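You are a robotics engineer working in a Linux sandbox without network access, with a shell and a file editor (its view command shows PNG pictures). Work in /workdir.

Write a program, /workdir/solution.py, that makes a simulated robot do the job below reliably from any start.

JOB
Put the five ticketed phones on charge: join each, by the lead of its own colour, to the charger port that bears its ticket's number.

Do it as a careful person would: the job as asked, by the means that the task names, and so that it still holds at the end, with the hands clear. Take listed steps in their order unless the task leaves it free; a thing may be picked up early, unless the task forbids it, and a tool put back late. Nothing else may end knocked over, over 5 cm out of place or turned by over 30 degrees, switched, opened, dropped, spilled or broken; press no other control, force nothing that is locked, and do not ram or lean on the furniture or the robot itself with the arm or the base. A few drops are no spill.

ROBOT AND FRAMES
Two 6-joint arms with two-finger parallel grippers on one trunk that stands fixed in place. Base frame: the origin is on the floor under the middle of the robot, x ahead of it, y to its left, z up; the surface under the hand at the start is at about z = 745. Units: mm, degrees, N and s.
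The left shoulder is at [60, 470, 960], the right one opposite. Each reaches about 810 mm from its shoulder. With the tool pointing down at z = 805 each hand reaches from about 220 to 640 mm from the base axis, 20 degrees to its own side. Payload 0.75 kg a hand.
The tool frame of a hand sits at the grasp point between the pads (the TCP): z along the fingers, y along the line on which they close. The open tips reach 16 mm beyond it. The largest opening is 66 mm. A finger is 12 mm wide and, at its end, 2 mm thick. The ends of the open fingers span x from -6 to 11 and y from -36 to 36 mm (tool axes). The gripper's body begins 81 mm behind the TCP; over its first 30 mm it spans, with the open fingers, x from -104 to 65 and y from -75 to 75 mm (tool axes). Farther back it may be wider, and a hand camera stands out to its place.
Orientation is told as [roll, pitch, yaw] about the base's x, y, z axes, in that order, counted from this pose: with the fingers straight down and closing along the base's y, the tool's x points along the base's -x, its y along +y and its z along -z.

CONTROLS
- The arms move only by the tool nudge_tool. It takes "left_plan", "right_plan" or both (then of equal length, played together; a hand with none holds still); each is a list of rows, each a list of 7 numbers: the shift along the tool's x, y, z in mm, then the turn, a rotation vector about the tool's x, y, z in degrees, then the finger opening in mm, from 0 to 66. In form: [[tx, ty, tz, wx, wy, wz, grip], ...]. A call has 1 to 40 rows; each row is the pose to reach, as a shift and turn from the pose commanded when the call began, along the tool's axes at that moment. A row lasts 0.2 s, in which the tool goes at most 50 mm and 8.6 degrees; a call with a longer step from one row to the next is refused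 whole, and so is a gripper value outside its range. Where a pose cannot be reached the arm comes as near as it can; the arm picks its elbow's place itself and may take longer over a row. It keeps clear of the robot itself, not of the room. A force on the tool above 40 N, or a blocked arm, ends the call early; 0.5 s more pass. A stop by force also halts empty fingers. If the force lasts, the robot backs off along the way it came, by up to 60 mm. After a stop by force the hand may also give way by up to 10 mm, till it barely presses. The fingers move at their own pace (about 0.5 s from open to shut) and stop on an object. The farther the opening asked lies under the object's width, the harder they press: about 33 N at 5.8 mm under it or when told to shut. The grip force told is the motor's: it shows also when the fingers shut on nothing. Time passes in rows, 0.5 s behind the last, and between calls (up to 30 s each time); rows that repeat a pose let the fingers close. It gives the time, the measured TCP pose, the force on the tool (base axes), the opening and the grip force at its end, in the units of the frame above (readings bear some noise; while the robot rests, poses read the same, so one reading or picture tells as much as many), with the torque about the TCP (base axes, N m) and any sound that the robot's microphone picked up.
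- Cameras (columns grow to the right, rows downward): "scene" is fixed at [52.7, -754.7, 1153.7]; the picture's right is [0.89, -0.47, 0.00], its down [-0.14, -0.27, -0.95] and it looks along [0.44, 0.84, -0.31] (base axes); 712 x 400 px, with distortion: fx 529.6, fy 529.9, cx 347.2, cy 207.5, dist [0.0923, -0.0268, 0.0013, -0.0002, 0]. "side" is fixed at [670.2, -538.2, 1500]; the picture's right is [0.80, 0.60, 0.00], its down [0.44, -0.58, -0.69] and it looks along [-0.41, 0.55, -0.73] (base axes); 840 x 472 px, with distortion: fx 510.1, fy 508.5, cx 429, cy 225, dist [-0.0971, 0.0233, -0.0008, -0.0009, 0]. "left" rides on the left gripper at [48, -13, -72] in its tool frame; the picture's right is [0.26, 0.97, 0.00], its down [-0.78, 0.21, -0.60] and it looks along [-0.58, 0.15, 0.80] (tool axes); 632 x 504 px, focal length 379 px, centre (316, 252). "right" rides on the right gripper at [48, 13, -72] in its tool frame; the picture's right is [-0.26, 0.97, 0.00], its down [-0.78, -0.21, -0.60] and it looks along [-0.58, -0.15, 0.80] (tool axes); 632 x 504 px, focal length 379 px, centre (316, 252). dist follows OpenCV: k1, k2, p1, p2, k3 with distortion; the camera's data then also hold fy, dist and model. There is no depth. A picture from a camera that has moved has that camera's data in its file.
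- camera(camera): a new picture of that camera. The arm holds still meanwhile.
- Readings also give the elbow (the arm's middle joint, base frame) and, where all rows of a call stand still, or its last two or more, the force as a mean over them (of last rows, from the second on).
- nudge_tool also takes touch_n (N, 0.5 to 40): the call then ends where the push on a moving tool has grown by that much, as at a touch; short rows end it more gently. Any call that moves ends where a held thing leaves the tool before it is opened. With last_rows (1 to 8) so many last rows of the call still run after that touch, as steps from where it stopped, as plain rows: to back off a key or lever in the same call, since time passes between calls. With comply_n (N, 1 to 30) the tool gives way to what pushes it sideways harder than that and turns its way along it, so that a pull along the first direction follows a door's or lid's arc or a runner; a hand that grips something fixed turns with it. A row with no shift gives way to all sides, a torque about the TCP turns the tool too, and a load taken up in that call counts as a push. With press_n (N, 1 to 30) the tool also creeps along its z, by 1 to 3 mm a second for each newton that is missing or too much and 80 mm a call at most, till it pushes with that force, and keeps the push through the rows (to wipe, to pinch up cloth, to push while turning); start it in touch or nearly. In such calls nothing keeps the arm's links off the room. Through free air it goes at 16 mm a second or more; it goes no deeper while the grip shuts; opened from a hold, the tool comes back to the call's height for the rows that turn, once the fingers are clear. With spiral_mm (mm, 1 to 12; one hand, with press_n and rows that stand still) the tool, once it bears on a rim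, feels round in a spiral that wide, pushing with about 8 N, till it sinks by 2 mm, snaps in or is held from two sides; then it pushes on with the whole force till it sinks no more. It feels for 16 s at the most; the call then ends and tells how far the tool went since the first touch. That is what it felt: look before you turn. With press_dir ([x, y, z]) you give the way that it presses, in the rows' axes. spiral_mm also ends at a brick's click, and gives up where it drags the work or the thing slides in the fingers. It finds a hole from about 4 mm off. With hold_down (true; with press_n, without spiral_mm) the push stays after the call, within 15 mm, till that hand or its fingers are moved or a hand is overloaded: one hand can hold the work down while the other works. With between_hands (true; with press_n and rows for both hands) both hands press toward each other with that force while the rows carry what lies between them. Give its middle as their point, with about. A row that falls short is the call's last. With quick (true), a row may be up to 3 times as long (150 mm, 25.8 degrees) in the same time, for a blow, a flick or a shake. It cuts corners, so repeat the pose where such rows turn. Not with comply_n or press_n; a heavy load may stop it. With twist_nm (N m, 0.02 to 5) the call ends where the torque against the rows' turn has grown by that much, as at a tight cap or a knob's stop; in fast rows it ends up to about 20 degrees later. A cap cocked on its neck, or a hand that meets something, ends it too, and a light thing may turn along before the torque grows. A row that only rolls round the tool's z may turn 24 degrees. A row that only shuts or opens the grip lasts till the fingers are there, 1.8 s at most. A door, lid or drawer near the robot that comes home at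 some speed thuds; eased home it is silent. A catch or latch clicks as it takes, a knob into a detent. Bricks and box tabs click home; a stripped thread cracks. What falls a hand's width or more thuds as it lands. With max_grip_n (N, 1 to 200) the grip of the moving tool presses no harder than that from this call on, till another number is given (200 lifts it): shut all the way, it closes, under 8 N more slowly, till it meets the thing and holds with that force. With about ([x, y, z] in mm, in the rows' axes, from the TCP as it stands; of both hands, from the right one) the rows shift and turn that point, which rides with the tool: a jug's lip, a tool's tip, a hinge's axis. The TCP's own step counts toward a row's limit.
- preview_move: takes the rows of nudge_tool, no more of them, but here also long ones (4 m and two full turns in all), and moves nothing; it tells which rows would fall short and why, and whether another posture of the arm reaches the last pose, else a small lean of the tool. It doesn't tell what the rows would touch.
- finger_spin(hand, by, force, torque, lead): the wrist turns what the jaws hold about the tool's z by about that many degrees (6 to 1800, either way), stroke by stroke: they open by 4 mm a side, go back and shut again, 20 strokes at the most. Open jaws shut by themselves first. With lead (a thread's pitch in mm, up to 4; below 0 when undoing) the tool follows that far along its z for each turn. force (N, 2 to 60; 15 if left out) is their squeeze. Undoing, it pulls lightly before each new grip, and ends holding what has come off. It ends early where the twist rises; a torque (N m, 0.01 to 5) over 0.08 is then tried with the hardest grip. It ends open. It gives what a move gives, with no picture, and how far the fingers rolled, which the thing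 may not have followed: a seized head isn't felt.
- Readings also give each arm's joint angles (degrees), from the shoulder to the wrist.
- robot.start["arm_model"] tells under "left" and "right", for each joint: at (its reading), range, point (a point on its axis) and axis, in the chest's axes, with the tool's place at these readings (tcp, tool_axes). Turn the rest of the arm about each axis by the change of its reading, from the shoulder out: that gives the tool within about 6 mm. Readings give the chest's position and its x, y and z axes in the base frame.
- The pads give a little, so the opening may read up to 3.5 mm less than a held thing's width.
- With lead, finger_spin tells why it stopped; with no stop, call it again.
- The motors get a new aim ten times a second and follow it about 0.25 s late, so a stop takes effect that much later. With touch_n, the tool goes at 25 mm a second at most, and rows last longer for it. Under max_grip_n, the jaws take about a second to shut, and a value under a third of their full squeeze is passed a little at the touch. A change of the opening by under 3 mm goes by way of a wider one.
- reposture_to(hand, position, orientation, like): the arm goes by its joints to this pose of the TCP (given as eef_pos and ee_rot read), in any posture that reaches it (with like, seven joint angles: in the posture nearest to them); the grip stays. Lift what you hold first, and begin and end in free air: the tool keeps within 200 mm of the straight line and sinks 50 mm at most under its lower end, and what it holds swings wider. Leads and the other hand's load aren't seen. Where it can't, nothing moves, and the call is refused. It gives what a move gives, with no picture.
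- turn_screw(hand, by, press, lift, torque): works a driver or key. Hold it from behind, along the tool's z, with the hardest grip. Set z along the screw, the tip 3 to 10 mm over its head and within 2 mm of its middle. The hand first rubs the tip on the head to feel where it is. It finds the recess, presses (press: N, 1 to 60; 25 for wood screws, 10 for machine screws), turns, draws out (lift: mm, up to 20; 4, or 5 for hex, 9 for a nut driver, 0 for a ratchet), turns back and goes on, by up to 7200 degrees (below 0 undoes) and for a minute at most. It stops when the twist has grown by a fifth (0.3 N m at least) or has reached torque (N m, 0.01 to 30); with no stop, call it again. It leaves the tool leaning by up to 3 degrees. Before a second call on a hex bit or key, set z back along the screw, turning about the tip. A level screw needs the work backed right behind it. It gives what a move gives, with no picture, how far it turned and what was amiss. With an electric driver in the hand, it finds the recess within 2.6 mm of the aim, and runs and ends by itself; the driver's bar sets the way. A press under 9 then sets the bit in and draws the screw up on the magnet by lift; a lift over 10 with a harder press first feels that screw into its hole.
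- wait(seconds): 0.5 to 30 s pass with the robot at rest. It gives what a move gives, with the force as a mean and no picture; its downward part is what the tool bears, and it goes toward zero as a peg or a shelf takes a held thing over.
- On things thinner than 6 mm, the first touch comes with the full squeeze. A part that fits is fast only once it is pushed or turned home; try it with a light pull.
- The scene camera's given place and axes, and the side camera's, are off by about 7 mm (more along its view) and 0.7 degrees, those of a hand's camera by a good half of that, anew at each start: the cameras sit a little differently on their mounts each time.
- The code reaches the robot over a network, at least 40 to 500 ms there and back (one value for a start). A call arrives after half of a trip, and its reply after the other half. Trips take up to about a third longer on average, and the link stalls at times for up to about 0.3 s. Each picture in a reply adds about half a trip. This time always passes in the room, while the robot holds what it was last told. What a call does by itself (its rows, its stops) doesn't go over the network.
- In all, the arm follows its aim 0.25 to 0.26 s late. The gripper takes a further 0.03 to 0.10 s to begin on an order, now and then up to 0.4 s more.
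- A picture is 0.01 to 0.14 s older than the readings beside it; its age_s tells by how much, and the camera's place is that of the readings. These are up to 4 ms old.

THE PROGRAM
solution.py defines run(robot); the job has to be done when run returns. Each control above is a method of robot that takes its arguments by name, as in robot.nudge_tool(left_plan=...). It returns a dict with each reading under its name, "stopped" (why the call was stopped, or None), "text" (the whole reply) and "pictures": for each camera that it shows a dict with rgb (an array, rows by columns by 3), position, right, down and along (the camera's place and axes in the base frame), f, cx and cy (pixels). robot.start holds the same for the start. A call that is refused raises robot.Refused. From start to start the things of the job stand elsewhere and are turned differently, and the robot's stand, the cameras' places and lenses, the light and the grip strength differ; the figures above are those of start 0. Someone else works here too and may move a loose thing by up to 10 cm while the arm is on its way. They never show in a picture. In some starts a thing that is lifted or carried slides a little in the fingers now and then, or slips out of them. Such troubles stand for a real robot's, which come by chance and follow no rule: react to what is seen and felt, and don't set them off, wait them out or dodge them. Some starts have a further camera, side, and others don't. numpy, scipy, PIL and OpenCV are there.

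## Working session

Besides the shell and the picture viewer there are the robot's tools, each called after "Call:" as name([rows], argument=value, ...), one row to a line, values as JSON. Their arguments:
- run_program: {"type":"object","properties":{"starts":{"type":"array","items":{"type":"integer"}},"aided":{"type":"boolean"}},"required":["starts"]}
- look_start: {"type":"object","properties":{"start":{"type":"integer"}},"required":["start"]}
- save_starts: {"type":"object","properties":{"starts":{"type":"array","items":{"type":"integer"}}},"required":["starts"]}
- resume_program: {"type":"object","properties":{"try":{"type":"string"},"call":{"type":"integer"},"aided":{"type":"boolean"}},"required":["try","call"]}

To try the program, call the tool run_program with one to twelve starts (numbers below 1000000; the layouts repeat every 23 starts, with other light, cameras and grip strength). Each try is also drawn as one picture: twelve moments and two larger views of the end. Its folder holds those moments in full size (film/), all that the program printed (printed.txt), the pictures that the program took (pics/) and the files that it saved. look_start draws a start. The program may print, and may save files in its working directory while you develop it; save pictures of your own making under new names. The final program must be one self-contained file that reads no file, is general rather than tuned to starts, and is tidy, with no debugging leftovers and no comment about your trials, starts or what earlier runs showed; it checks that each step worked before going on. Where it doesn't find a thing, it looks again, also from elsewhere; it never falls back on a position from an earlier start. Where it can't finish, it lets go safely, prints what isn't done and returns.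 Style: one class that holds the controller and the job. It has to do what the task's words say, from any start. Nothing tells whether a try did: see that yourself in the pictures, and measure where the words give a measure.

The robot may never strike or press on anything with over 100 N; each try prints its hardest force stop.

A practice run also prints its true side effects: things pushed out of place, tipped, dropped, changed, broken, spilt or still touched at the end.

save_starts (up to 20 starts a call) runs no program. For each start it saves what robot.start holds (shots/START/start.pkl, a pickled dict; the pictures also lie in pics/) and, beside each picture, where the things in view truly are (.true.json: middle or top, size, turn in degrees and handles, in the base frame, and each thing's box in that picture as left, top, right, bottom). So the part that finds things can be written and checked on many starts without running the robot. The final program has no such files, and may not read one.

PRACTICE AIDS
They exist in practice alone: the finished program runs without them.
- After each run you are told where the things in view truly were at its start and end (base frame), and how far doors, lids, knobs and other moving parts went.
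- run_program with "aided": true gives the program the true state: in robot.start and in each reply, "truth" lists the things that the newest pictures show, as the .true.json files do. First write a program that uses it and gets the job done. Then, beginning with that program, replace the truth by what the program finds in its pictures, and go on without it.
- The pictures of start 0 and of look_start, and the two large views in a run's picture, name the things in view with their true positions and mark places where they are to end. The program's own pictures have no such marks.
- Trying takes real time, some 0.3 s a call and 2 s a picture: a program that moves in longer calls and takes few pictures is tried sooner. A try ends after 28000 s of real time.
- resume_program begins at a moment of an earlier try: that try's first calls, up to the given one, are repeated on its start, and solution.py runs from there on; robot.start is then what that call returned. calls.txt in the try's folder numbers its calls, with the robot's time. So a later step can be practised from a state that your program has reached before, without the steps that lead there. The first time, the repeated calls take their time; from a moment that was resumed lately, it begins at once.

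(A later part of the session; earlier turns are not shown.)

Call:
run_program(starts=[25,28,31,32,34,35,37,40], aided=true)

```text
start 25: the program ran to its end; ended at 1016 s after 740 calls; force stops 0; side effects: none; picture: runs/025_start25/film.png
truly, at the start (base frame, mm): red lead middle [301.0, -35.0, 749.0]; large red plug middle [400.0, 26.0, 749.0], turned -77.0 degrees; small red plug middle [440.0, -19.0, 749.0], turned -80.0 degrees; yellow lead middle [359.0, -283.0, 747.0]; large yellow plug middle [483.0, -245.0, 749.0], turned -85.0 degrees; small yellow plug middle [488.0, -297.0, 749.0], turned -85.0 degrees; blue lead middle [299.0, 313.0, 747.0]; large blue plug middle [427.0, 292.0, 749.0], turned -111.0 degrees; small blue plug middle [408.0, 243.0, 749.0], turned -111.0 degrees; green lead middle [302.0, 144.0, 747.0]; large green plug middle [419.0, 198.0, 749.0], turned -77.0 degrees; small green plug middle [430.0, 148.0, 749.0], turned -77.0 degrees; purple lead middle [314.0, -67.0, 747.0]; large purple plug middle [443.0, -75.0, 749.0], turned -101.0 degrees; small purple plug middle [429.0, -125.0, 749.0], turned -107.0 degrees; red phone middle [600.0, 275.0, 785.0], turned -90.0 degrees
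truly, at the end (base frame, mm): red lead middle [446.0, 145.0, 765.0]; large red plug middle [516.0, 24.0, 785.0], turned -91.0 degrees; small red plug middle [515.0, 273.0, 785.0], turned 96.0 degrees; yellow lead middle [404.0, 147.0, 767.0]; large yellow plug middle [515.0, 117.0, 785.0], turned 89.0 degrees; small yellow plug middle [517.0, 184.0, 785.0], turned 90.0 degrees; blue lead middle [377.0, 64.0, 757.0]; large blue plug middle [408.0, 259.0, 749.0], turned -36.0 degrees; small blue plug middle [513.0, -75.0, 784.0], turned 90.0 degrees; green lead middle [431.0, -6.0, 760.0]; large green plug middle [516.0, 86.0, 785.0], turned -92.0 degrees; small green plug middle [516.0, -164.0, 785.0], turned 89.0 degrees; purple lead middle [427.0, -99.0, 762.0]; large purple plug middle [516.0, 55.0, 785.0], turned 90.0 degrees; small purple plug middle [516.0, -254.0, 785.0], turned -90.0 degrees; blue phone middle [600.0, -75.0, 785.0], turned -90.0 degrees

start 28: the program ran to its end; ended at 1040 s after 699 calls; force stops 0; side effects: none; picture: runs/025_start28/film.png
truly, at the start (base frame, mm): red lead middle [311.0, -10.0, 747.0]; large red plug middle [435.0, 26.0, 749.0], turned -86.0 degrees; small red plug middle [438.0, -26.0, 749.0], turned -86.0 degrees; yellow lead middle [375.0, -360.0, 747.0]; large yellow plug middle [466.0, -267.0, 749.0], turned -56.0 degrees; small yellow plug middle [495.0, -310.0, 749.0], turned -56.0 degrees; blue lead middle [293.0, 298.0, 747.0]; large blue plug middle [421.0, 313.0, 749.0], turned -95.0 degrees; small blue plug middle [416.0, 261.0, 749.0], turned -95.0 degrees; green lead middle [355.0, 86.0, 747.0]; large green plug middle [481.0, 114.0, 749.0], turned -89.0 degrees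; small green plug middle [481.0, 62.0, 749.0], turned -89.0 degrees; purple lead middle [358.0, -115.0, 747.0]; large purple plug middle [487.0, -121.0, 749.0], turned -105.0 degrees; small purple plug middle [474.0, -172.0, 749.0], turned -105.0 degrees; green phone middle [600.0, -165.0, 785.0], turned -90.0 degrees
truly, at the end (base frame, mm): red lead middle [466.0, 85.0, 774.0]; large red plug middle [515.0, 23.0, 784.0], turned -85.0 degrees; small red plug middle [515.0, 271.0, 785.0], turned -74.0 degrees; yellow lead middle [403.0, 144.0, 768.0]; large yellow plug middle [516.0, 117.0, 785.0], turned 89.0 degrees; small yellow plug middle [516.0, 184.0, 785.0], turned 90.0 degrees; blue lead middle [293.0, 298.0, 747.0]; large blue plug middle [421.0, 313.0, 749.0], turned -95.0 degrees; small blue plug middle [416.0, 261.0, 749.0], turned -95.0 degrees; green lead middle [440.0, -27.0, 774.0]; large green plug middle [516.0, 86.0, 785.0], turned -89.0 degrees; small green plug middle [515.0, -164.0, 784.0], turned 86.0 degrees; purple lead middle [416.0, -101.0, 764.0]; large purple plug middle [512.0, 55.0, 784.0], turned -90.0 degrees; small purple plug middle [515.0, -254.0, 785.0], turned -92.0 degrees; blue phone middle [600.0, -75.0, 785.0], turned -90.0 degrees
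Setback with the small plug for bay 2: the other hand did not get hold of it

start 31: the program ran to its end; ended at 1092 s after 641 calls; force stops 0; side effects: none; picture: runs/025_start31/film.png
truly, at the start (base frame, mm): red lead middle [348.0, 31.0, 748.0]; large red plug middle [468.0, 78.0, 749.0], turned -80.0 degrees; small red plug middle [477.0, 27.0, 749.0], turned -80.0 degrees; yellow lead middle [288.0, -316.0, 747.0]; large yellow plug middle [373.0, -219.0, 749.0], turned -53.0 degrees; small yellow plug middle [405.0, -260.0, 749.0], turned -53.0 degrees; blue lead middle [345.0, 220.0, 747.0]; large blue plug middle [442.0, 305.0, 749.0], turned -60.0 degrees; small blue plug middle [468.0, 260.0, 749.0], turned -60.0 degrees; green lead middle [272.0, 59.0, 748.0]; large green plug middle [378.0, 134.0, 749.0], turned -67.0 degrees; small green plug middle [397.0, 84.0, 749.0], turned -65.0 degrees; purple lead middle [277.0, -156.0, 747.0]; large purple plug middle [378.0, -75.0, 749.0], turned -63.0 degrees; small purple plug middle [401.0, -121.0, 749.0], turned -63.0 degrees; green phone middle [600.0, -165.0, 785.0], turned -90.0 degrees
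truly, at the end (base frame, mm): red lead middle [440.0, 134.0, 766.0]; large red plug middle [515.0, 24.0, 784.0], turned -90.0 degrees; small red plug middle [516.0, 274.0, 785.0], turned -89.0 degrees; yellow lead middle [400.0, 138.0, 772.0]; large yellow plug middle [516.0, 117.0, 785.0], turned 89.0 degrees; small yellow plug middle [516.0, 184.0, 785.0], turned 91.0 degrees; blue lead middle [345.0, 220.0, 747.0]; large blue plug middle [442.0, 305.0, 749.0], turned -60.0 degrees; small blue plug middle [468.0, 260.0, 749.0], turned -60.0 degrees; green lead middle [419.0, -7.0, 762.0]; large green plug middle [515.0, 86.0, 785.0], turned -93.0 degrees; small green plug middle [515.0, -164.0, 785.0], turned -93.0 degrees; purple lead middle [437.0, -93.0, 773.0]; large purple plug middle [516.0, 55.0, 785.0], turned 90.0 degrees; small purple plug middle [511.0, -251.0, 782.0], turned 76.0 degrees; purple phone middle [600.0, -255.0, 785.0], turned -90.0 degrees
Setback with the small plug for bay 5: the fingers did not close on it alone

start 32: the program ran to its end; ended at 1030 s after 696 calls; force stops 0; side effects: none; picture: runs/025_start32/film.png
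truly, at the start (base frame, mm): red lead middle [289.0, -2.0, 747.0]; large red plug middle [387.0, 82.0, 749.0], turned -61.0 degrees; small red plug middle [412.0, 37.0, 749.0], turned -61.0 degrees; yellow lead middle [360.0, -269.0, 747.0]; large yellow plug middle [479.0, -218.0, 749.0], turned -78.0 degrees; small yellow plug middle [489.0, -269.0, 749.0], turned -78.0 degrees; blue lead middle [268.0, 272.0, 747.0]; large blue plug middle [397.0, 289.0, 749.0], turned -94.0 degrees; small blue plug middle [392.0, 237.0, 749.0], turned -94.0 degrees; green lead middle [338.0, 160.0, 747.0]; large green plug middle [465.0, 185.0, 749.0], turned -91.0 degrees; small green plug middle [464.0, 133.0, 749.0], turned -91.0 degrees; purple lead middle [349.0, -46.0, 747.0]; large purple plug middle [463.0, 23.0, 749.0], turned -94.0 degrees; small purple plug middle [460.0, -29.0, 749.0], turned -94.0 degrees; red phone middle [600.0, 275.0, 785.0], turned -90.0 degrees
truly, at the end (base frame, mm): red lead middle [418.0, 143.0, 777.0]; large red plug middle [515.0, 24.0, 784.0], turned -92.0 degrees; small red plug middle [517.0, 274.0, 785.0], turned -90.0 degrees; yellow lead middle [390.0, -21.0, 769.0]; large yellow plug middle [515.0, 117.0, 784.0], turned 91.0 degrees; small yellow plug middle [438.0, -208.0, 749.0], turned -148.0 degrees; blue lead middle [403.0, -23.0, 768.0]; large blue plug middle [516.0, -7.0, 785.0], turned -90.0 degrees; small blue plug middle [515.0, -75.0, 785.0], turned 90.0 degrees; green lead middle [430.0, -38.0, 758.0]; large green plug middle [516.0, 86.0, 785.0], turned -90.0 degrees; small green plug middle [516.0, -164.0, 785.0], turned 90.0 degrees; purple lead middle [422.0, -104.0, 765.0]; large purple plug middle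 [516.0, 55.0, 785.0], turned -90.0 degrees; small purple plug middle [516.0, -255.0, 785.0], turned -91.0 degrees; yellow phone middle [600.0, 185.0, 785.0], turned -90.0 degrees
Setback with the large plug for bay 4: the right hand was stopped: stopped in row 8 (right hand): the held thing left the tool; the commanded pose is now the measured one

start 34: the program ran to its end; ended at 1020 s after 703 calls; force stops 0; side effects: none; picture: runs/025_start34/film.png
truly, at the start (base frame, mm): red lead middle [308.0, 62.0, 747.0]; large red plug middle [430.0, 21.0, 749.0], turned -120.0 degrees; small red plug middle [404.0, -24.0, 749.0], turned -120.0 degrees; yellow lead middle [345.0, -308.0, 747.0]; large yellow plug middle [444.0, -224.0, 749.0], turned -61.0 degrees; small yellow plug middle [468.0, -270.0, 749.0], turned -61.0 degrees; blue lead middle [331.0, 281.0, 748.0]; large blue plug middle [457.0, 316.0, 749.0], turned -85.0 degrees; small blue plug middle [458.0, 264.0, 749.0], turned -85.0 degrees; green lead middle [284.0, 206.0, 748.0]; large green plug middle [407.0, 210.0, 749.0], turned -101.0 degrees; small green plug middle [409.0, 159.0, 749.0], turned -100.0 degrees; purple lead middle [348.0, -61.0, 747.0]; large purple plug middle [473.0, -93.0, 749.0], turned -116.0 degrees; small purple plug middle [450.0, -140.0, 749.0], turned -116.0 degrees; blue phone middle [600.0, -75.0, 785.0], turned -90.0 degrees
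truly, at the end (base frame, mm): red lead middle [444.0, 147.0, 766.0]; large red plug middle [516.0, 24.0, 784.0], turned -91.0 degrees; small red plug middle [515.0, 274.0, 785.0], turned -87.0 degrees; yellow lead middle [403.0, -44.0, 755.0]; large yellow plug middle [511.0, 116.0, 785.0], turned -86.0 degrees; small yellow plug middle [458.0, -248.0, 749.0], turned -151.0 degrees; blue lead middle [438.0, -6.0, 766.0]; large blue plug middle [516.0, -7.0, 785.0], turned 90.0 degrees; small blue plug middle [516.0, -73.0, 785.0], turned -98.0 degrees; green lead middle [446.0, -53.0, 763.0]; large green plug middle [516.0, 85.0, 785.0], turned 91.0 degrees; small green plug middle [516.0, -164.0, 785.0], turned 89.0 degrees; purple lead middle [433.0, -96.0, 759.0]; large purple plug middle [516.0, 55.0, 785.0], turned 91.0 degrees; small purple plug middle [516.0, -254.0, 785.0], turned -90.0 degrees; yellow phone middle [600.0, 185.0, 785.0], turned -90.0 degrees

start 35: the program ran to its end; ended at 1050 s after 625 calls; force stops 0; side effects: none; picture: runs/025_start35/film.png
truly, at the start (base frame, mm): red lead middle [347.0, -48.0, 747.0]; large red plug middle [466.0, 0.0, 749.0], turned -80.0 degrees; small red plug middle [476.0, -51.0, 749.0], turned -80.0 degrees; yellow lead middle [349.0, -353.0, 747.0]; large yellow plug middle [451.0, -272.0, 749.0], turned -63.0 degrees; small yellow plug middle [474.0, -319.0, 749.0], turned -63.0 degrees; blue lead middle [327.0, 217.0, 748.0]; large blue plug middle [428.0, 294.0, 749.0], turned -70.0 degrees; small blue plug middle [454.0, 249.0, 749.0], turned -67.0 degrees; green lead middle [318.0, 171.0, 748.0]; large green plug middle [446.0, 151.0, 749.0], turned -110.0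 degrees; small green plug middle [427.0, 103.0, 749.0], turned -110.0 degrees; purple lead middle [343.0, -156.0, 747.0]; large purple plug middle [471.0, -134.0, 749.0], turned -92.0 degrees; small purple plug middle [469.0, -186.0, 749.0], turned -92.0 degrees; green phone middle [600.0, -215.0, 785.0], turned -90.0 degrees
truly, at the end (base frame, mm): red lead middle [434.0, 83.0, 766.0]; large red plug middle [516.0, -26.0, 785.0], turned -91.0 degrees; small red plug middle [515.0, 223.0, 785.0], turned -85.0 degrees; yellow lead middle [402.0, 96.0, 769.0]; large yellow plug middle [517.0, 67.0, 785.0], turned 90.0 degrees; small yellow plug middle [516.0, 134.0, 785.0], turned 91.0 degrees; blue lead middle [406.0, 105.0, 752.0]; large blue plug middle [414.0, 243.0, 749.0], turned -10.0 degrees; small blue plug middle [453.0, 213.0, 749.0], turned -9.0 degrees; green lead middle [420.0, -58.0, 772.0]; large green plug middle [516.0, 36.0, 785.0], turned -92.0 degrees; small green plug middle [516.0, -213.0, 785.0], turned 85.0 degrees; purple lead middle [417.0, -151.0, 765.0]; large purple plug middle [512.0, 5.0, 785.0], turned -88.0 degrees; small purple plug middle [516.0, -304.0, 785.0], turned -91.0 degrees; blue phone middle [600.0, -125.0, 785.0], turned -90.0 degrees

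start 37: the program ran to its end; ended at 1010 s after 670 calls; force stops 0; side effects: none; picture: runs/025_start37/film.png
truly, at the start (base frame, mm): red lead middle [295.0, -5.0, 747.0]; large red plug middle [424.0, 9.0, 749.0], turned -96.0 degrees; small red plug middle [418.0, -43.0, 749.0], turned -96.0 degrees; yellow lead middle [295.0, -313.0, 747.0]; large yellow plug middle [386.0, -221.0, 749.0], turned -56.0 degrees; small yellow plug middle [415.0, -264.0, 749.0], turned -56.0 degrees; blue lead middle [281.0, 351.0, 747.0]; large blue plug middle [407.0, 320.0, 749.0], turned -115.0 degrees; small blue plug middle [384.0, 273.0, 749.0], turned -115.0 degrees; green lead middle [318.0, 243.0, 747.0]; large green plug middle [444.0, 218.0, 749.0], turned -113.0 degrees; small green plug middle [424.0, 170.0, 749.0], turned -113.0 degrees; purple lead middle [326.0, -104.0, 747.0]; large purple plug middle [453.0, -129.0, 749.0], turned -113.0 degrees; small purple plug middle [433.0, -177.0, 749.0], turned -113.0 degrees; green phone middle [600.0, -165.0, 785.0], turned -90.0 degrees
truly, at the end (base frame, mm): red lead middle [433.0, 140.0, 766.0]; large red plug middle [516.0, 24.0, 785.0], turned -92.0 degrees; small red plug middle [516.0, 274.0, 785.0], turned -89.0 degrees; yellow lead middle [399.0, 146.0, 772.0]; large yellow plug middle [515.0, 117.0, 785.0], turned 89.0 degrees; small yellow plug middle [516.0, 184.0, 785.0], turned 90.0 degrees; blue lead middle [391.0, -38.0, 772.0]; large blue plug middle [515.0, -7.0, 785.0], turned -90.0 degrees; small blue plug middle [515.0, -76.0, 785.0], turned 90.0 degrees; green lead middle [429.0, 5.0, 770.0]; large green plug middle [516.0, 86.0, 785.0], turned -91.0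 degrees; small green plug middle [515.0, -162.0, 785.0], turned 77.0 degrees; purple lead middle [364.0, -213.0, 755.0]; large purple plug middle [456.0, -128.0, 749.0], turned -84.0 degrees; small purple plug middle [513.0, -255.0, 785.0], turned -90.0 degrees; purple phone middle [600.0, -255.0, 785.0], turned -90.0 degrees

start 40: the program ran to its end; ended at 1069 s after 765 calls; force stops 0; side effects: none; picture: runs/025_start40/film.png
truly, at the start (base frame, mm): red lead middle [343.0, 37.0, 748.0]; large red plug middle [473.0, 42.0, 749.0], turned -100.0 degrees; small red plug middle [462.0, -9.0, 749.0], turned -98.0 degrees; yellow lead middle [332.0, -292.0, 747.0]; large yellow plug middle [458.0, -261.0, 749.0], turned -88.0 degrees; small yellow plug middle [460.0, -313.0, 749.0], turned -88.0 degrees; blue lead middle [377.0, 368.0, 747.0]; large blue plug middle [507.0, 363.0, 749.0], turned -104.0 degrees; small blue plug middle [494.0, 313.0, 749.0], turned -104.0 degrees; green lead middle [309.0, 81.0, 748.0]; large green plug middle [406.0, 166.0, 749.0], turned -58.0 degrees; small green plug middle [431.0, 121.0, 749.0], turned -65.0 degrees; purple lead middle [354.0, -158.0, 747.0]; large purple plug middle [464.0, -90.0, 749.0], turned -70.0 degrees; small purple plug middle [482.0, -140.0, 749.0], turned -70.0 degrees; blue phone middle [600.0, -75.0, 785.0], turned -90.0 degrees
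truly, at the end (base frame, mm): red lead middle [435.0, 143.0, 759.0]; large red plug middle [515.0, 24.0, 785.0], turned -93.0 degrees; small red plug middle [516.0, 274.0, 784.0], turned -88.0 degrees; yellow lead middle [400.0, 137.0, 771.0]; large yellow plug middle [516.0, 117.0, 785.0], turned 89.0 degrees; small yellow plug middle [513.0, 184.0, 785.0], turned 93.0 degrees; blue lead middle [393.0, -42.0, 779.0]; large blue plug middle [516.0, -7.0, 785.0], turned 90.0 degrees; small blue plug middle [516.0, -74.0, 785.0], turned -90.0 degrees; green lead middle [406.0, -40.0, 764.0]; large green plug middle [515.0, 86.0, 785.0], turned -90.0 degrees; small green plug middle [516.0, -164.0, 785.0], turned -90.0 degrees; purple lead middle [427.0, -91.0, 757.0]; large purple plug middle [515.0, 54.0, 785.0], turned 91.0 degrees; small purple plug middle [516.0, -254.0, 784.0], turned -95.0 degrees; yellow phone middle [600.0, 185.0, 785.0], turned -90.0 degrees
```

```bash
cd /workdir; cat > s5.py <<'EOF'
import re,glob,sys
for f in sorted(glob.glob('runs/%s_start*/notes.txt'%sys.argv[1])):
    print(f.split('/')[1]); txt=open(f).read()
    for blk in txt.split(' HALF ')[1::2]:
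        pass
    for m in re.finditer(r' HALF (\w+ \w+) (\[.*?\]) snapped (\w+)\n(.*?) HALF HOME (\w+)\n(.*?)(TRIED \1 True t(\d+)|TIMEOUT)',txt,flags=re.S):
        name,tip,sn,a,home,b=m.group(1,2,3,4,5,6)
        g=lambda t:[(round(float(x),1),y if y=='None' else round(float(y),1)) for x,y in re.findall(r'seat \w+ \w+ \(([-\d.e]+), ([-\d.e]+|None)\)',t)]
        tr=re.findall(r'seat .*TRUE (.*?) z',a)
        t0=re.search(r'TRIED .* t(\d+)',b)
        print('  ',name,'tip',tip.strip('[ ').split()[0],'SNAPPED' if sn=='True' else '',g(a),'HOME' if home=='True' else 'out',tr[-1] if tr else '','|',g(b),'PRESS' if ' PRESS' in b else 'nopress',re.findall(r'to \[ *([-\d.]+).*\] (SNAP|no) ',b),re.findall(r"SETBACK.*\('(.*)'",b),m.group(8) and int(m.group(8))-int(t0.group(1)))
EOF
python s5.py 025
```

```text
025_start25
   small green tip 3.2  [(1.0, 2.6), (1.0, 2.6), (1.0, 2.6)] out [ -20.7 -218.8   40. ] yaw 179.0 tilt 88 | [(1.0, 2.8)] PRESS [('6.5', 'SNAP')] [] 26
   large green tip 4.1  [(1.0, 4.8), (1.0, 4.8), (1.0, 4.5)] out [-5.6 31.1 40. ] yaw 1.0 tilt 92 | [(1.0, 4.7)] PRESS [('8.9', 'SNAP')] [] 25
   large red tip 5.9  [(1.0, 2.5), (1.0, 2.5), (1.0, 2.4)] out [ -2.6 -30.9  39. ] yaw 1.0 tilt 92 | [(1.0, 2.5)] PRESS [('8.', 'SNAP')] [] 26
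   small red tip 2.  [(1.0, 'None'), (1.0, 'None'), (1.0, 'None')] HOME [-21.5 214.   38. ] yaw 193.0 tilt 96 | [(1.0, 'None'), (1.0, 'None'), (1.0, 'None')] nopress [('5.3', 'SNAP')] [] 51
   large yellow tip 3.9  [(0.4, 3.7), (0.8, 4.0), (1.0, 4.1)] out [-20.4  61.9  40. ] yaw 181.0 tilt 91 | [(1.0, 4.1)] PRESS [('7.9', 'SNAP')] [] 24
   small yellow tip 1.9  [(1.0, 3.8), (0.3, 3.9), (0.8, 4.2)] out [-21.7 128.7  40. ] yaw 182.0 tilt 90 | [(1.0, 4.3)] PRESS [('7.', 'SNAP')] [] 28
   small purple tip 2.8  [(1.0, 3.5), (1.0, 3.6), (1.0, 3.5)] out [  -3.3 -309.2   40. ] yaw -1.0 tilt 91 | [(1.0, 3.5)] PRESS [('7.', 'SNAP')] [] 26
   large purple tip 3.2  [(1.0, 4.7), (1.0, 4.9), (1.0, 4.8)] out [-21.4  -0.1  40. ] yaw 181.0 tilt 91 | [(1.0, 4.8)] PRESS [('8.1', 'SNAP')] [] 25
   small blue tip 2.9  [(1.0, 3.7), (1.0, 3.9), (1.0, 4.1)] out [ -20.8 -130.    39. ] yaw 180.0 tilt 92 | [] nopress [] [] None
025_start28
   large red tip 3.9  [(1.0, 5.0), (1.0, 4.9)] out [ -4.6 -30.9  40. ] yaw 1.0 tilt 91 | [(1.0, 4.9)] PRESS [('9.5', 'SNAP')] [] 32
   small red tip 3.3  [(1.0, 3.4), (1.0, 3.4), (1.0, 3.7)] out [ -3.3 219.2  40. ] yaw 1.0 tilt 90 | [(1.0, 3.5)] PRESS [('6.4', 'SNAP')] [] 26
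   small green tip 2.3  [(0.6, 'None'), (0.8, 'None'), (0.8, 'None')] HOME [  -4.8 -217.    35. ] yaw -20.0 tilt 107 | [(0.8, 'None'), (0.8, 'None'), (0.8, 'None')] nopress [('7.5', 'SNAP')] ['the other hand did not get hold of it'] 169
   large green tip 4.1  [(1.0, 4.9), (1.0, 4.8), (1.0, 4.6)] out [-5.6 31.1 40. ] yaw 1.0 tilt 89 | [(1.0, 4.9)] PRESS [('8.6', 'SNAP')] [] 31
   large yellow tip 3.6  [(1.0, 5.0), (1.0, 5.1), (1.0, 4.9)] out [-21.4  62.   40. ] yaw 180.0 tilt 92 | [(1.0, 5.0)] PRESS [('7.8', 'SNAP')] [] 28
   small yellow tip 2.7  [(1.0, 4.0), (1.0, 4.5), (1.0, 4.1)] out [-22.7 128.5  40. ] yaw 183.0 tilt 90 | [(1.0, 4.0)] PRESS [('6.8', 'SNAP')] [] 27
   small purple tip 3.2  [(1.0, 4.5), (1.0, 4.4), (1.0, 3.8)] out [  -4.3 -309.2   39. ] yaw -1.0 tilt 92 | [(1.0, 4.5)] PRESS [('6.2', 'SNAP')] [] 29
   large purple tip 4.4  [(1.0, 4.5), (1.0, 4.4), (1.0, 4.4)] out [-4.6  0.  39. ] yaw 0.0 tilt 92 | [] nopress [] [] None
025_start31
   small green tip 3.2  [(1.0, 3.1), (1.0, 3.0), (1.0, 2.9)] out [  -3.3 -219.2   40. ] yaw -1.0 tilt 91 | [(1.0, 3.1)] PRESS [('5.9', 'SNAP')] [] 27
   large green tip 4.3  [(1.0, 4.1), (1.0, 4.0), (1.0, 3.7)] out [-4.6 30.1 40. ] yaw 1.0 tilt 91 | [(1.0, 4.1)] PRESS [('7.9', 'SNAP')] [] 30
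   large red tip 4.4  [(1.0, 3.9), (1.0, 4.0), (1.0, 3.9)] out [ -3.6 -31.9  39. ] yaw 1.0 tilt 92 | [(1.0, 4.0)] PRESS [('7.7', 'SNAP')] [] 31
   small red tip 2.5  [(1.0, 2.9), (1.0, 2.4), (1.0, 2.8)] out [ -2.3 219.5  39. ] yaw 3.0 tilt 92 | [(1.0, 2.4)] PRESS [('6.2', 'SNAP')] [] 32
   large yellow tip 3.  [(1.0, 5.5), (1.0, 5.6), (1.0, 5.4)] out [-22.4  60.9  40. ] yaw 181.0 tilt 91 | [(1.0, 5.6)] PRESS [('8.1', 'SNAP')] [] 35
   small yellow tip 2.5  [(1.0, 3.2), (1.0, 3.9), (1.0, 4.1)] out [-20.7 129.8  39. ] yaw 181.0 tilt 92 | [(1.0, 3.7)] PRESS [('5.2', 'SNAP')] [] 30
   large purple tip 2.9  [(1.0, 5.3), (1.0, 5.2), (1.0, 5.2)] out [-22.4   0.   39. ] yaw 180.0 tilt 92 | [(1.0, 5.3)] PRESS [('8.2', 'SNAP')] [] 33
   small purple tip 1.9  [(1.0, 'None'), (1.0, 'None'), (1.0, 'None')] HOME [ -22.5 -303.9   37. ] yaw 166.0 tilt 101 | [] nopress [] [] None
025_start32
   large red tip 5.6  [(1.0, 2.3), (1.0, 2.3), (1.0, 2.3)] out [ -2.6 -30.9  39. ] yaw 1.0 tilt 94 | [(1.0, 2.3)] PRESS [('7.4', 'SNAP')] [] 25
   small red tip 4.3 SNAPPED [(1.0, 1.8)] HOME [ -0.3 219.2  39. ] yaw 1.0 tilt 93 | [(1.0, 1.3)] PRESS [('6.8', 'no')] [] 32
   large purple tip 6.1  [(1.0, 1.7)] HOME [-1.6 -0.9 40. ] yaw 1.0 tilt 91 | [(1.0, 1.7)] PRESS [('7.8', 'SNAP')] [] 24
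   small purple tip 2.7  [(1.0, 4.0), (1.0, 4.2), (1.0, 3.9)] out [  -3.5 -309.1   39. ] yaw -14.0 tilt 93 | [(1.0, 4.2)] PRESS [('7.2', 'SNAP')] [] 31
   small green tip 2.5  [(1.0, 3.0), (1.0, 3.4), (1.0, 3.7)] out [ -20.7 -219.7   40. ] yaw 178.0 tilt 88 | [(1.0, 3.7)] PRESS [('7.3', 'SNAP')] [] 30
   large green tip 3.5  [(1.0, 5.6), (1.0, 5.6), (1.0, 5.3)] out [-5.6 31.  39. ] yaw 0.0 tilt 94 | [(1.0, 5.6)] PRESS [('9.2', 'SNAP')] [] 29
   small blue tip 3.1  [(1.0, 3.4), (1.0, 3.4), (1.0, 3.1)] out [ -20.7 -128.7   39. ] yaw 178.0 tilt 92 | [(1.0, 3.4)] PRESS [('5.2', 'SNAP')] [] 29
   large blue tip 4.5  [(1.0, 4.4)] out [ -4.6 -62.7  40. ] yaw 2.0 tilt 91 | [(1.0, 4.5)] PRESS [('9.', 'SNAP')] [] 30
   large yellow tip 6.4  [(1.0, 1.6)] HOME [-18.4  61.9  39. ] yaw 181.0 tilt 92 | [] nopress [] [] None
025_start34
   large red tip 5.  [(1.0, 2.8)] out [ -2.6 -31.   39. ] yaw 0.0 tilt 92 | [(1.0, 2.8)] PRESS [('8.2', 'SNAP')] [] 23
   small red tip 2.7  [(1.0, 3.1), (1.0, 3.1), (1.0, 3.2)] out [ -3.3 219.3  39. ] yaw 2.0 tilt 92 | [(1.0, 3.0)] PRESS [('5.', 'SNAP')] [] 25
   small purple tip 2.4  [(1.0, 4.4), (1.0, 4.4), (1.0, 4.4)] out [  -4.3 -308.8   39. ] yaw 1.0 tilt 92 | [(1.0, 4.4)] PRESS [('6.5', 'SNAP')] [] 26
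   large purple tip 3.1  [(1.0, 5.8), (1.0, 5.6), (1.0, 5.5)] out [-22.4  -0.1  40. ] yaw 181.0 tilt 91 | [(1.0, 5.8)] PRESS [('8.7', 'SNAP')] [] 29
   small blue tip 3.  [(1.0, 4.1), (1.0, 4.1), (1.0, 3.8)] out [  -4.3 -129.2   39. ] yaw -1.0 tilt 92 | [(1.0, 4.1)] PRESS [('6.1', 'SNAP')] [] 26
   large blue tip 2.6  [(1.0, 6.2)] out [-23.4 -62.   40. ] yaw 180.0 tilt 91 | [(1.0, 6.4)] PRESS [('9.', 'SNAP')] [] 34
   small green tip 2.8  [(1.0, 2.5), (1.0, 2.8), (1.0, 2.7)] out [ -20.8 -219.    41. ] yaw 180.0 tilt 86 | [(1.0, 2.7)] PRESS [('6.2', 'SNAP')] [] 27
   large green tip 3.4  [(1.0, 5.6), (1.0, 5.5), (1.0, 5.2)] out [-22.4  29.7  40. ] yaw 182.0 tilt 92 | [(1.0, 5.6)] PRESS [('8.8', 'SNAP')] [] 28
   large yellow tip 3.2  [(1.0, 5.6), (1.0, 5.5), (1.0, 5.3)] out [-5.6 61.6 40. ] yaw 4.0 tilt 91 | [] nopress [] [] None
025_start35
   small green tip 2.6  [(1.0, 2.7), (1.0, 2.8), (1.0, 2.0)] HOME [ -20.7 -218.8   41. ] yaw 179.0 tilt 86 | [(1.0, 2.9)] PRESS [('6.4', 'SNAP')] [] 36
   large green tip 3.2  [(1.0, 6.0), (1.0, 6.0), (1.0, 5.8)] out [-6.6 30.9 39. ] yaw -1.0 tilt 92 | [(1.0, 5.9)] PRESS [('9.', 'SNAP')] [] 34
   large red tip 5.  [(1.0, 4.2), (1.0, 4.2), (1.0, 4.3)] out [ -3.6 -31.   39. ] yaw 0.0 tilt 94 | [(1.0, 4.3)] PRESS [('8.5', 'SNAP')] [] 32
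   small red tip 2.4  [(1.0, 3.6), (1.0, 3.6), (1.0, 'None')] out [ -3.5 218.3  40. ] yaw 15.0 tilt 90 | [(1.0, 3.6)] PRESS [('6.2', 'SNAP')] [] 32
   large yellow tip 4.3  [(1.0, 4.8), (1.0, 4.8), (1.0, 4.7)] out [-21.4  60.9  40. ] yaw 181.0 tilt 91 | [(1.0, 4.8)] PRESS [('9.4', 'SNAP')] [] 36
   small yellow tip 2.2  [(1.0, 4.5), (1.0, 4.5), (1.0, 4.4)] out [-21.7 128.4  40. ] yaw 184.0 tilt 91 | [(1.0, 4.4)] PRESS [('6.8', 'SNAP')] [] 35
   small purple tip 3.  [(1.0, 4.2), (1.0, 4.1), (1.0, 3.7)] out [  -4.3 -310.2   39. ] yaw -1.0 tilt 92 | [(1.0, 4.2)] PRESS [('7.', 'SNAP')] [] 32
   large purple tip 4.8  [(1.0, 3.8)] out [-4.6  0.3 40. ] yaw 2.0 tilt 90 | [] nopress [] [] None
025_start37
   small green tip 2.7  [(1.0, 3.7), (1.0, 3.6), (1.0, 3.1)] out [ -20.8 -219.    40. ] yaw 180.0 tilt 91 | [(1.0, 3.8)] PRESS [('6.1', 'SNAP')] [] 29
   large green tip 3.3  [(1.0, 6.7), (1.0, 6.6), (1.0, 6.1)] out [-6.6 31.  39. ] yaw 0.0 tilt 93 | [(1.0, 6.7)] PRESS [('9.6', 'SNAP')] [] 34
   large red tip 3.1  [(1.0, 'None'), (1.0, 'None'), (1.0, 'None')] HOME [ -6.6 -31.4  35. ] yaw -3.0 tilt 107 | [(1.0, 'None'), (1.0, 'None'), (1.0, 'None')] nopress [('9.2', 'SNAP')] [] 59
   small red tip 2.  [(1.0, 4.3), (1.0, 4.3), (1.0, 4.6)] out [ -4.4 218.5  39. ] yaw 10.0 tilt 93 | [(1.0, 4.2)] PRESS [('5.9', 'SNAP')] [] 32
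   small blue tip 2.7  [(1.0, 4.0), (1.0, 4.0), (1.0, 4.1)] out [ -21.7 -129.8   39. ] yaw 179.0 tilt 92 | [(1.0, 4.0)] PRESS [('5.8', 'SNAP')] [] 30
   large blue tip 3.  [(1.0, 6.5)] out [ -6.6 -62.1  39. ] yaw -1.0 tilt 92 | [(1.0, 6.4)] PRESS [('7.5', 'SNAP')] [] 30
   large yellow tip 3.5  [(1.0, 5.2), (1.0, 5.3), (1.0, 5.1)] out [-22.4  60.7  40. ] yaw 182.0 tilt 91 | [(1.0, 5.3)] PRESS [('7.6', 'SNAP')] [] 25
   small yellow tip 2.3  [(1.0, 2.9), (1.0, 3.0), (1.0, 3.1)] out [-20.7 128.7  40. ] yaw 182.0 tilt 90 | [(1.0, 3.0)] PRESS [('5.1', 'SNAP')] [] 26
   small purple tip 2.3  [(1.0, 3.6), (1.0, 3.5), (1.0, 3.0)] out [  -3.2 -310.    40. ] yaw 0.0 tilt 91 | [] nopress [] [] None
025_start40
   large red tip 3.1  [(1.0, 4.5)] out [ -4.6 -31.   40. ] yaw 0.0 tilt 92 | [(1.0, 4.5)] PRESS [('7.1', 'SNAP')] [] 24
   small red tip 2.5  [(1.0, 3.3), (1.0, 3.2), (1.0, 3.7)] out [ -3.4 219.5  39. ] yaw 10.0 tilt 92 | [(1.0, 3.8)] PRESS [('6.3', 'SNAP')] [] 27
   small purple tip 2.9  [(1.0, 3.6), (1.0, 3.7), (1.0, 3.7)] out [  -3.3 -310.2   39. ] yaw -1.0 tilt 92 | [(1.0, 3.7)] PRESS [('6.5', 'SNAP')] [] 26
   large purple tip 5.  [(1.0, 2.3), (1.0, 2.3), (1.0, 2.3)] out [-19.4  -0.1  39. ] yaw 181.0 tilt 92 | [(1.0, 2.4)] PRESS [('7.4', 'SNAP')] [] 25
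   small green tip 2.8  [(1.0, 3.6), (1.0, 3.6), (1.0, 4.2)] out [  -3.3 -219.2   39. ] yaw -1.0 tilt 92 | [(1.0, 3.7)] PRESS [('7.5', 'SNAP')] [] 27
   large green tip 5.6  [(1.0, 2.5), (1.0, 2.3), (1.0, 2.0)] out [-2.6 31.1 40. ] yaw 1.0 tilt 91 | [(1.0, 2.4)] PRESS [('7.7', 'SNAP')] [] 22
   small blue tip 2.5  [(1.0, 3.6), (1.0, 3.5), (1.0, 3.6)] out [  -3.3 -129.2   39. ] yaw -1.0 tilt 92 | [(1.0, 3.6)] PRESS [('5.6', 'SNAP')] [] 25
   large blue tip 4.3  [(1.0, 4.0)] out [-21.4 -61.9  41. ] yaw 179.0 tilt 88 | [(1.0, 4.0)] PRESS [('9.1', 'SNAP')] [] 25
   large yellow tip 3.4  [(1.0, 5.4), (1.0, 5.4), (1.0, 5.3)] out [-22.4  60.9  40. ] yaw 181.0 tilt 91 | [(1.0, 5.5)] PRESS [('8.3', 'SNAP')] [] 27
   small yellow tip 2.  [(1.0, 3.0), (1.0, 3.1), (1.0, 3.9)] out [-20.7 128.5  40. ] yaw 183.0 tilt 91 | [] nopress [] [] None
```

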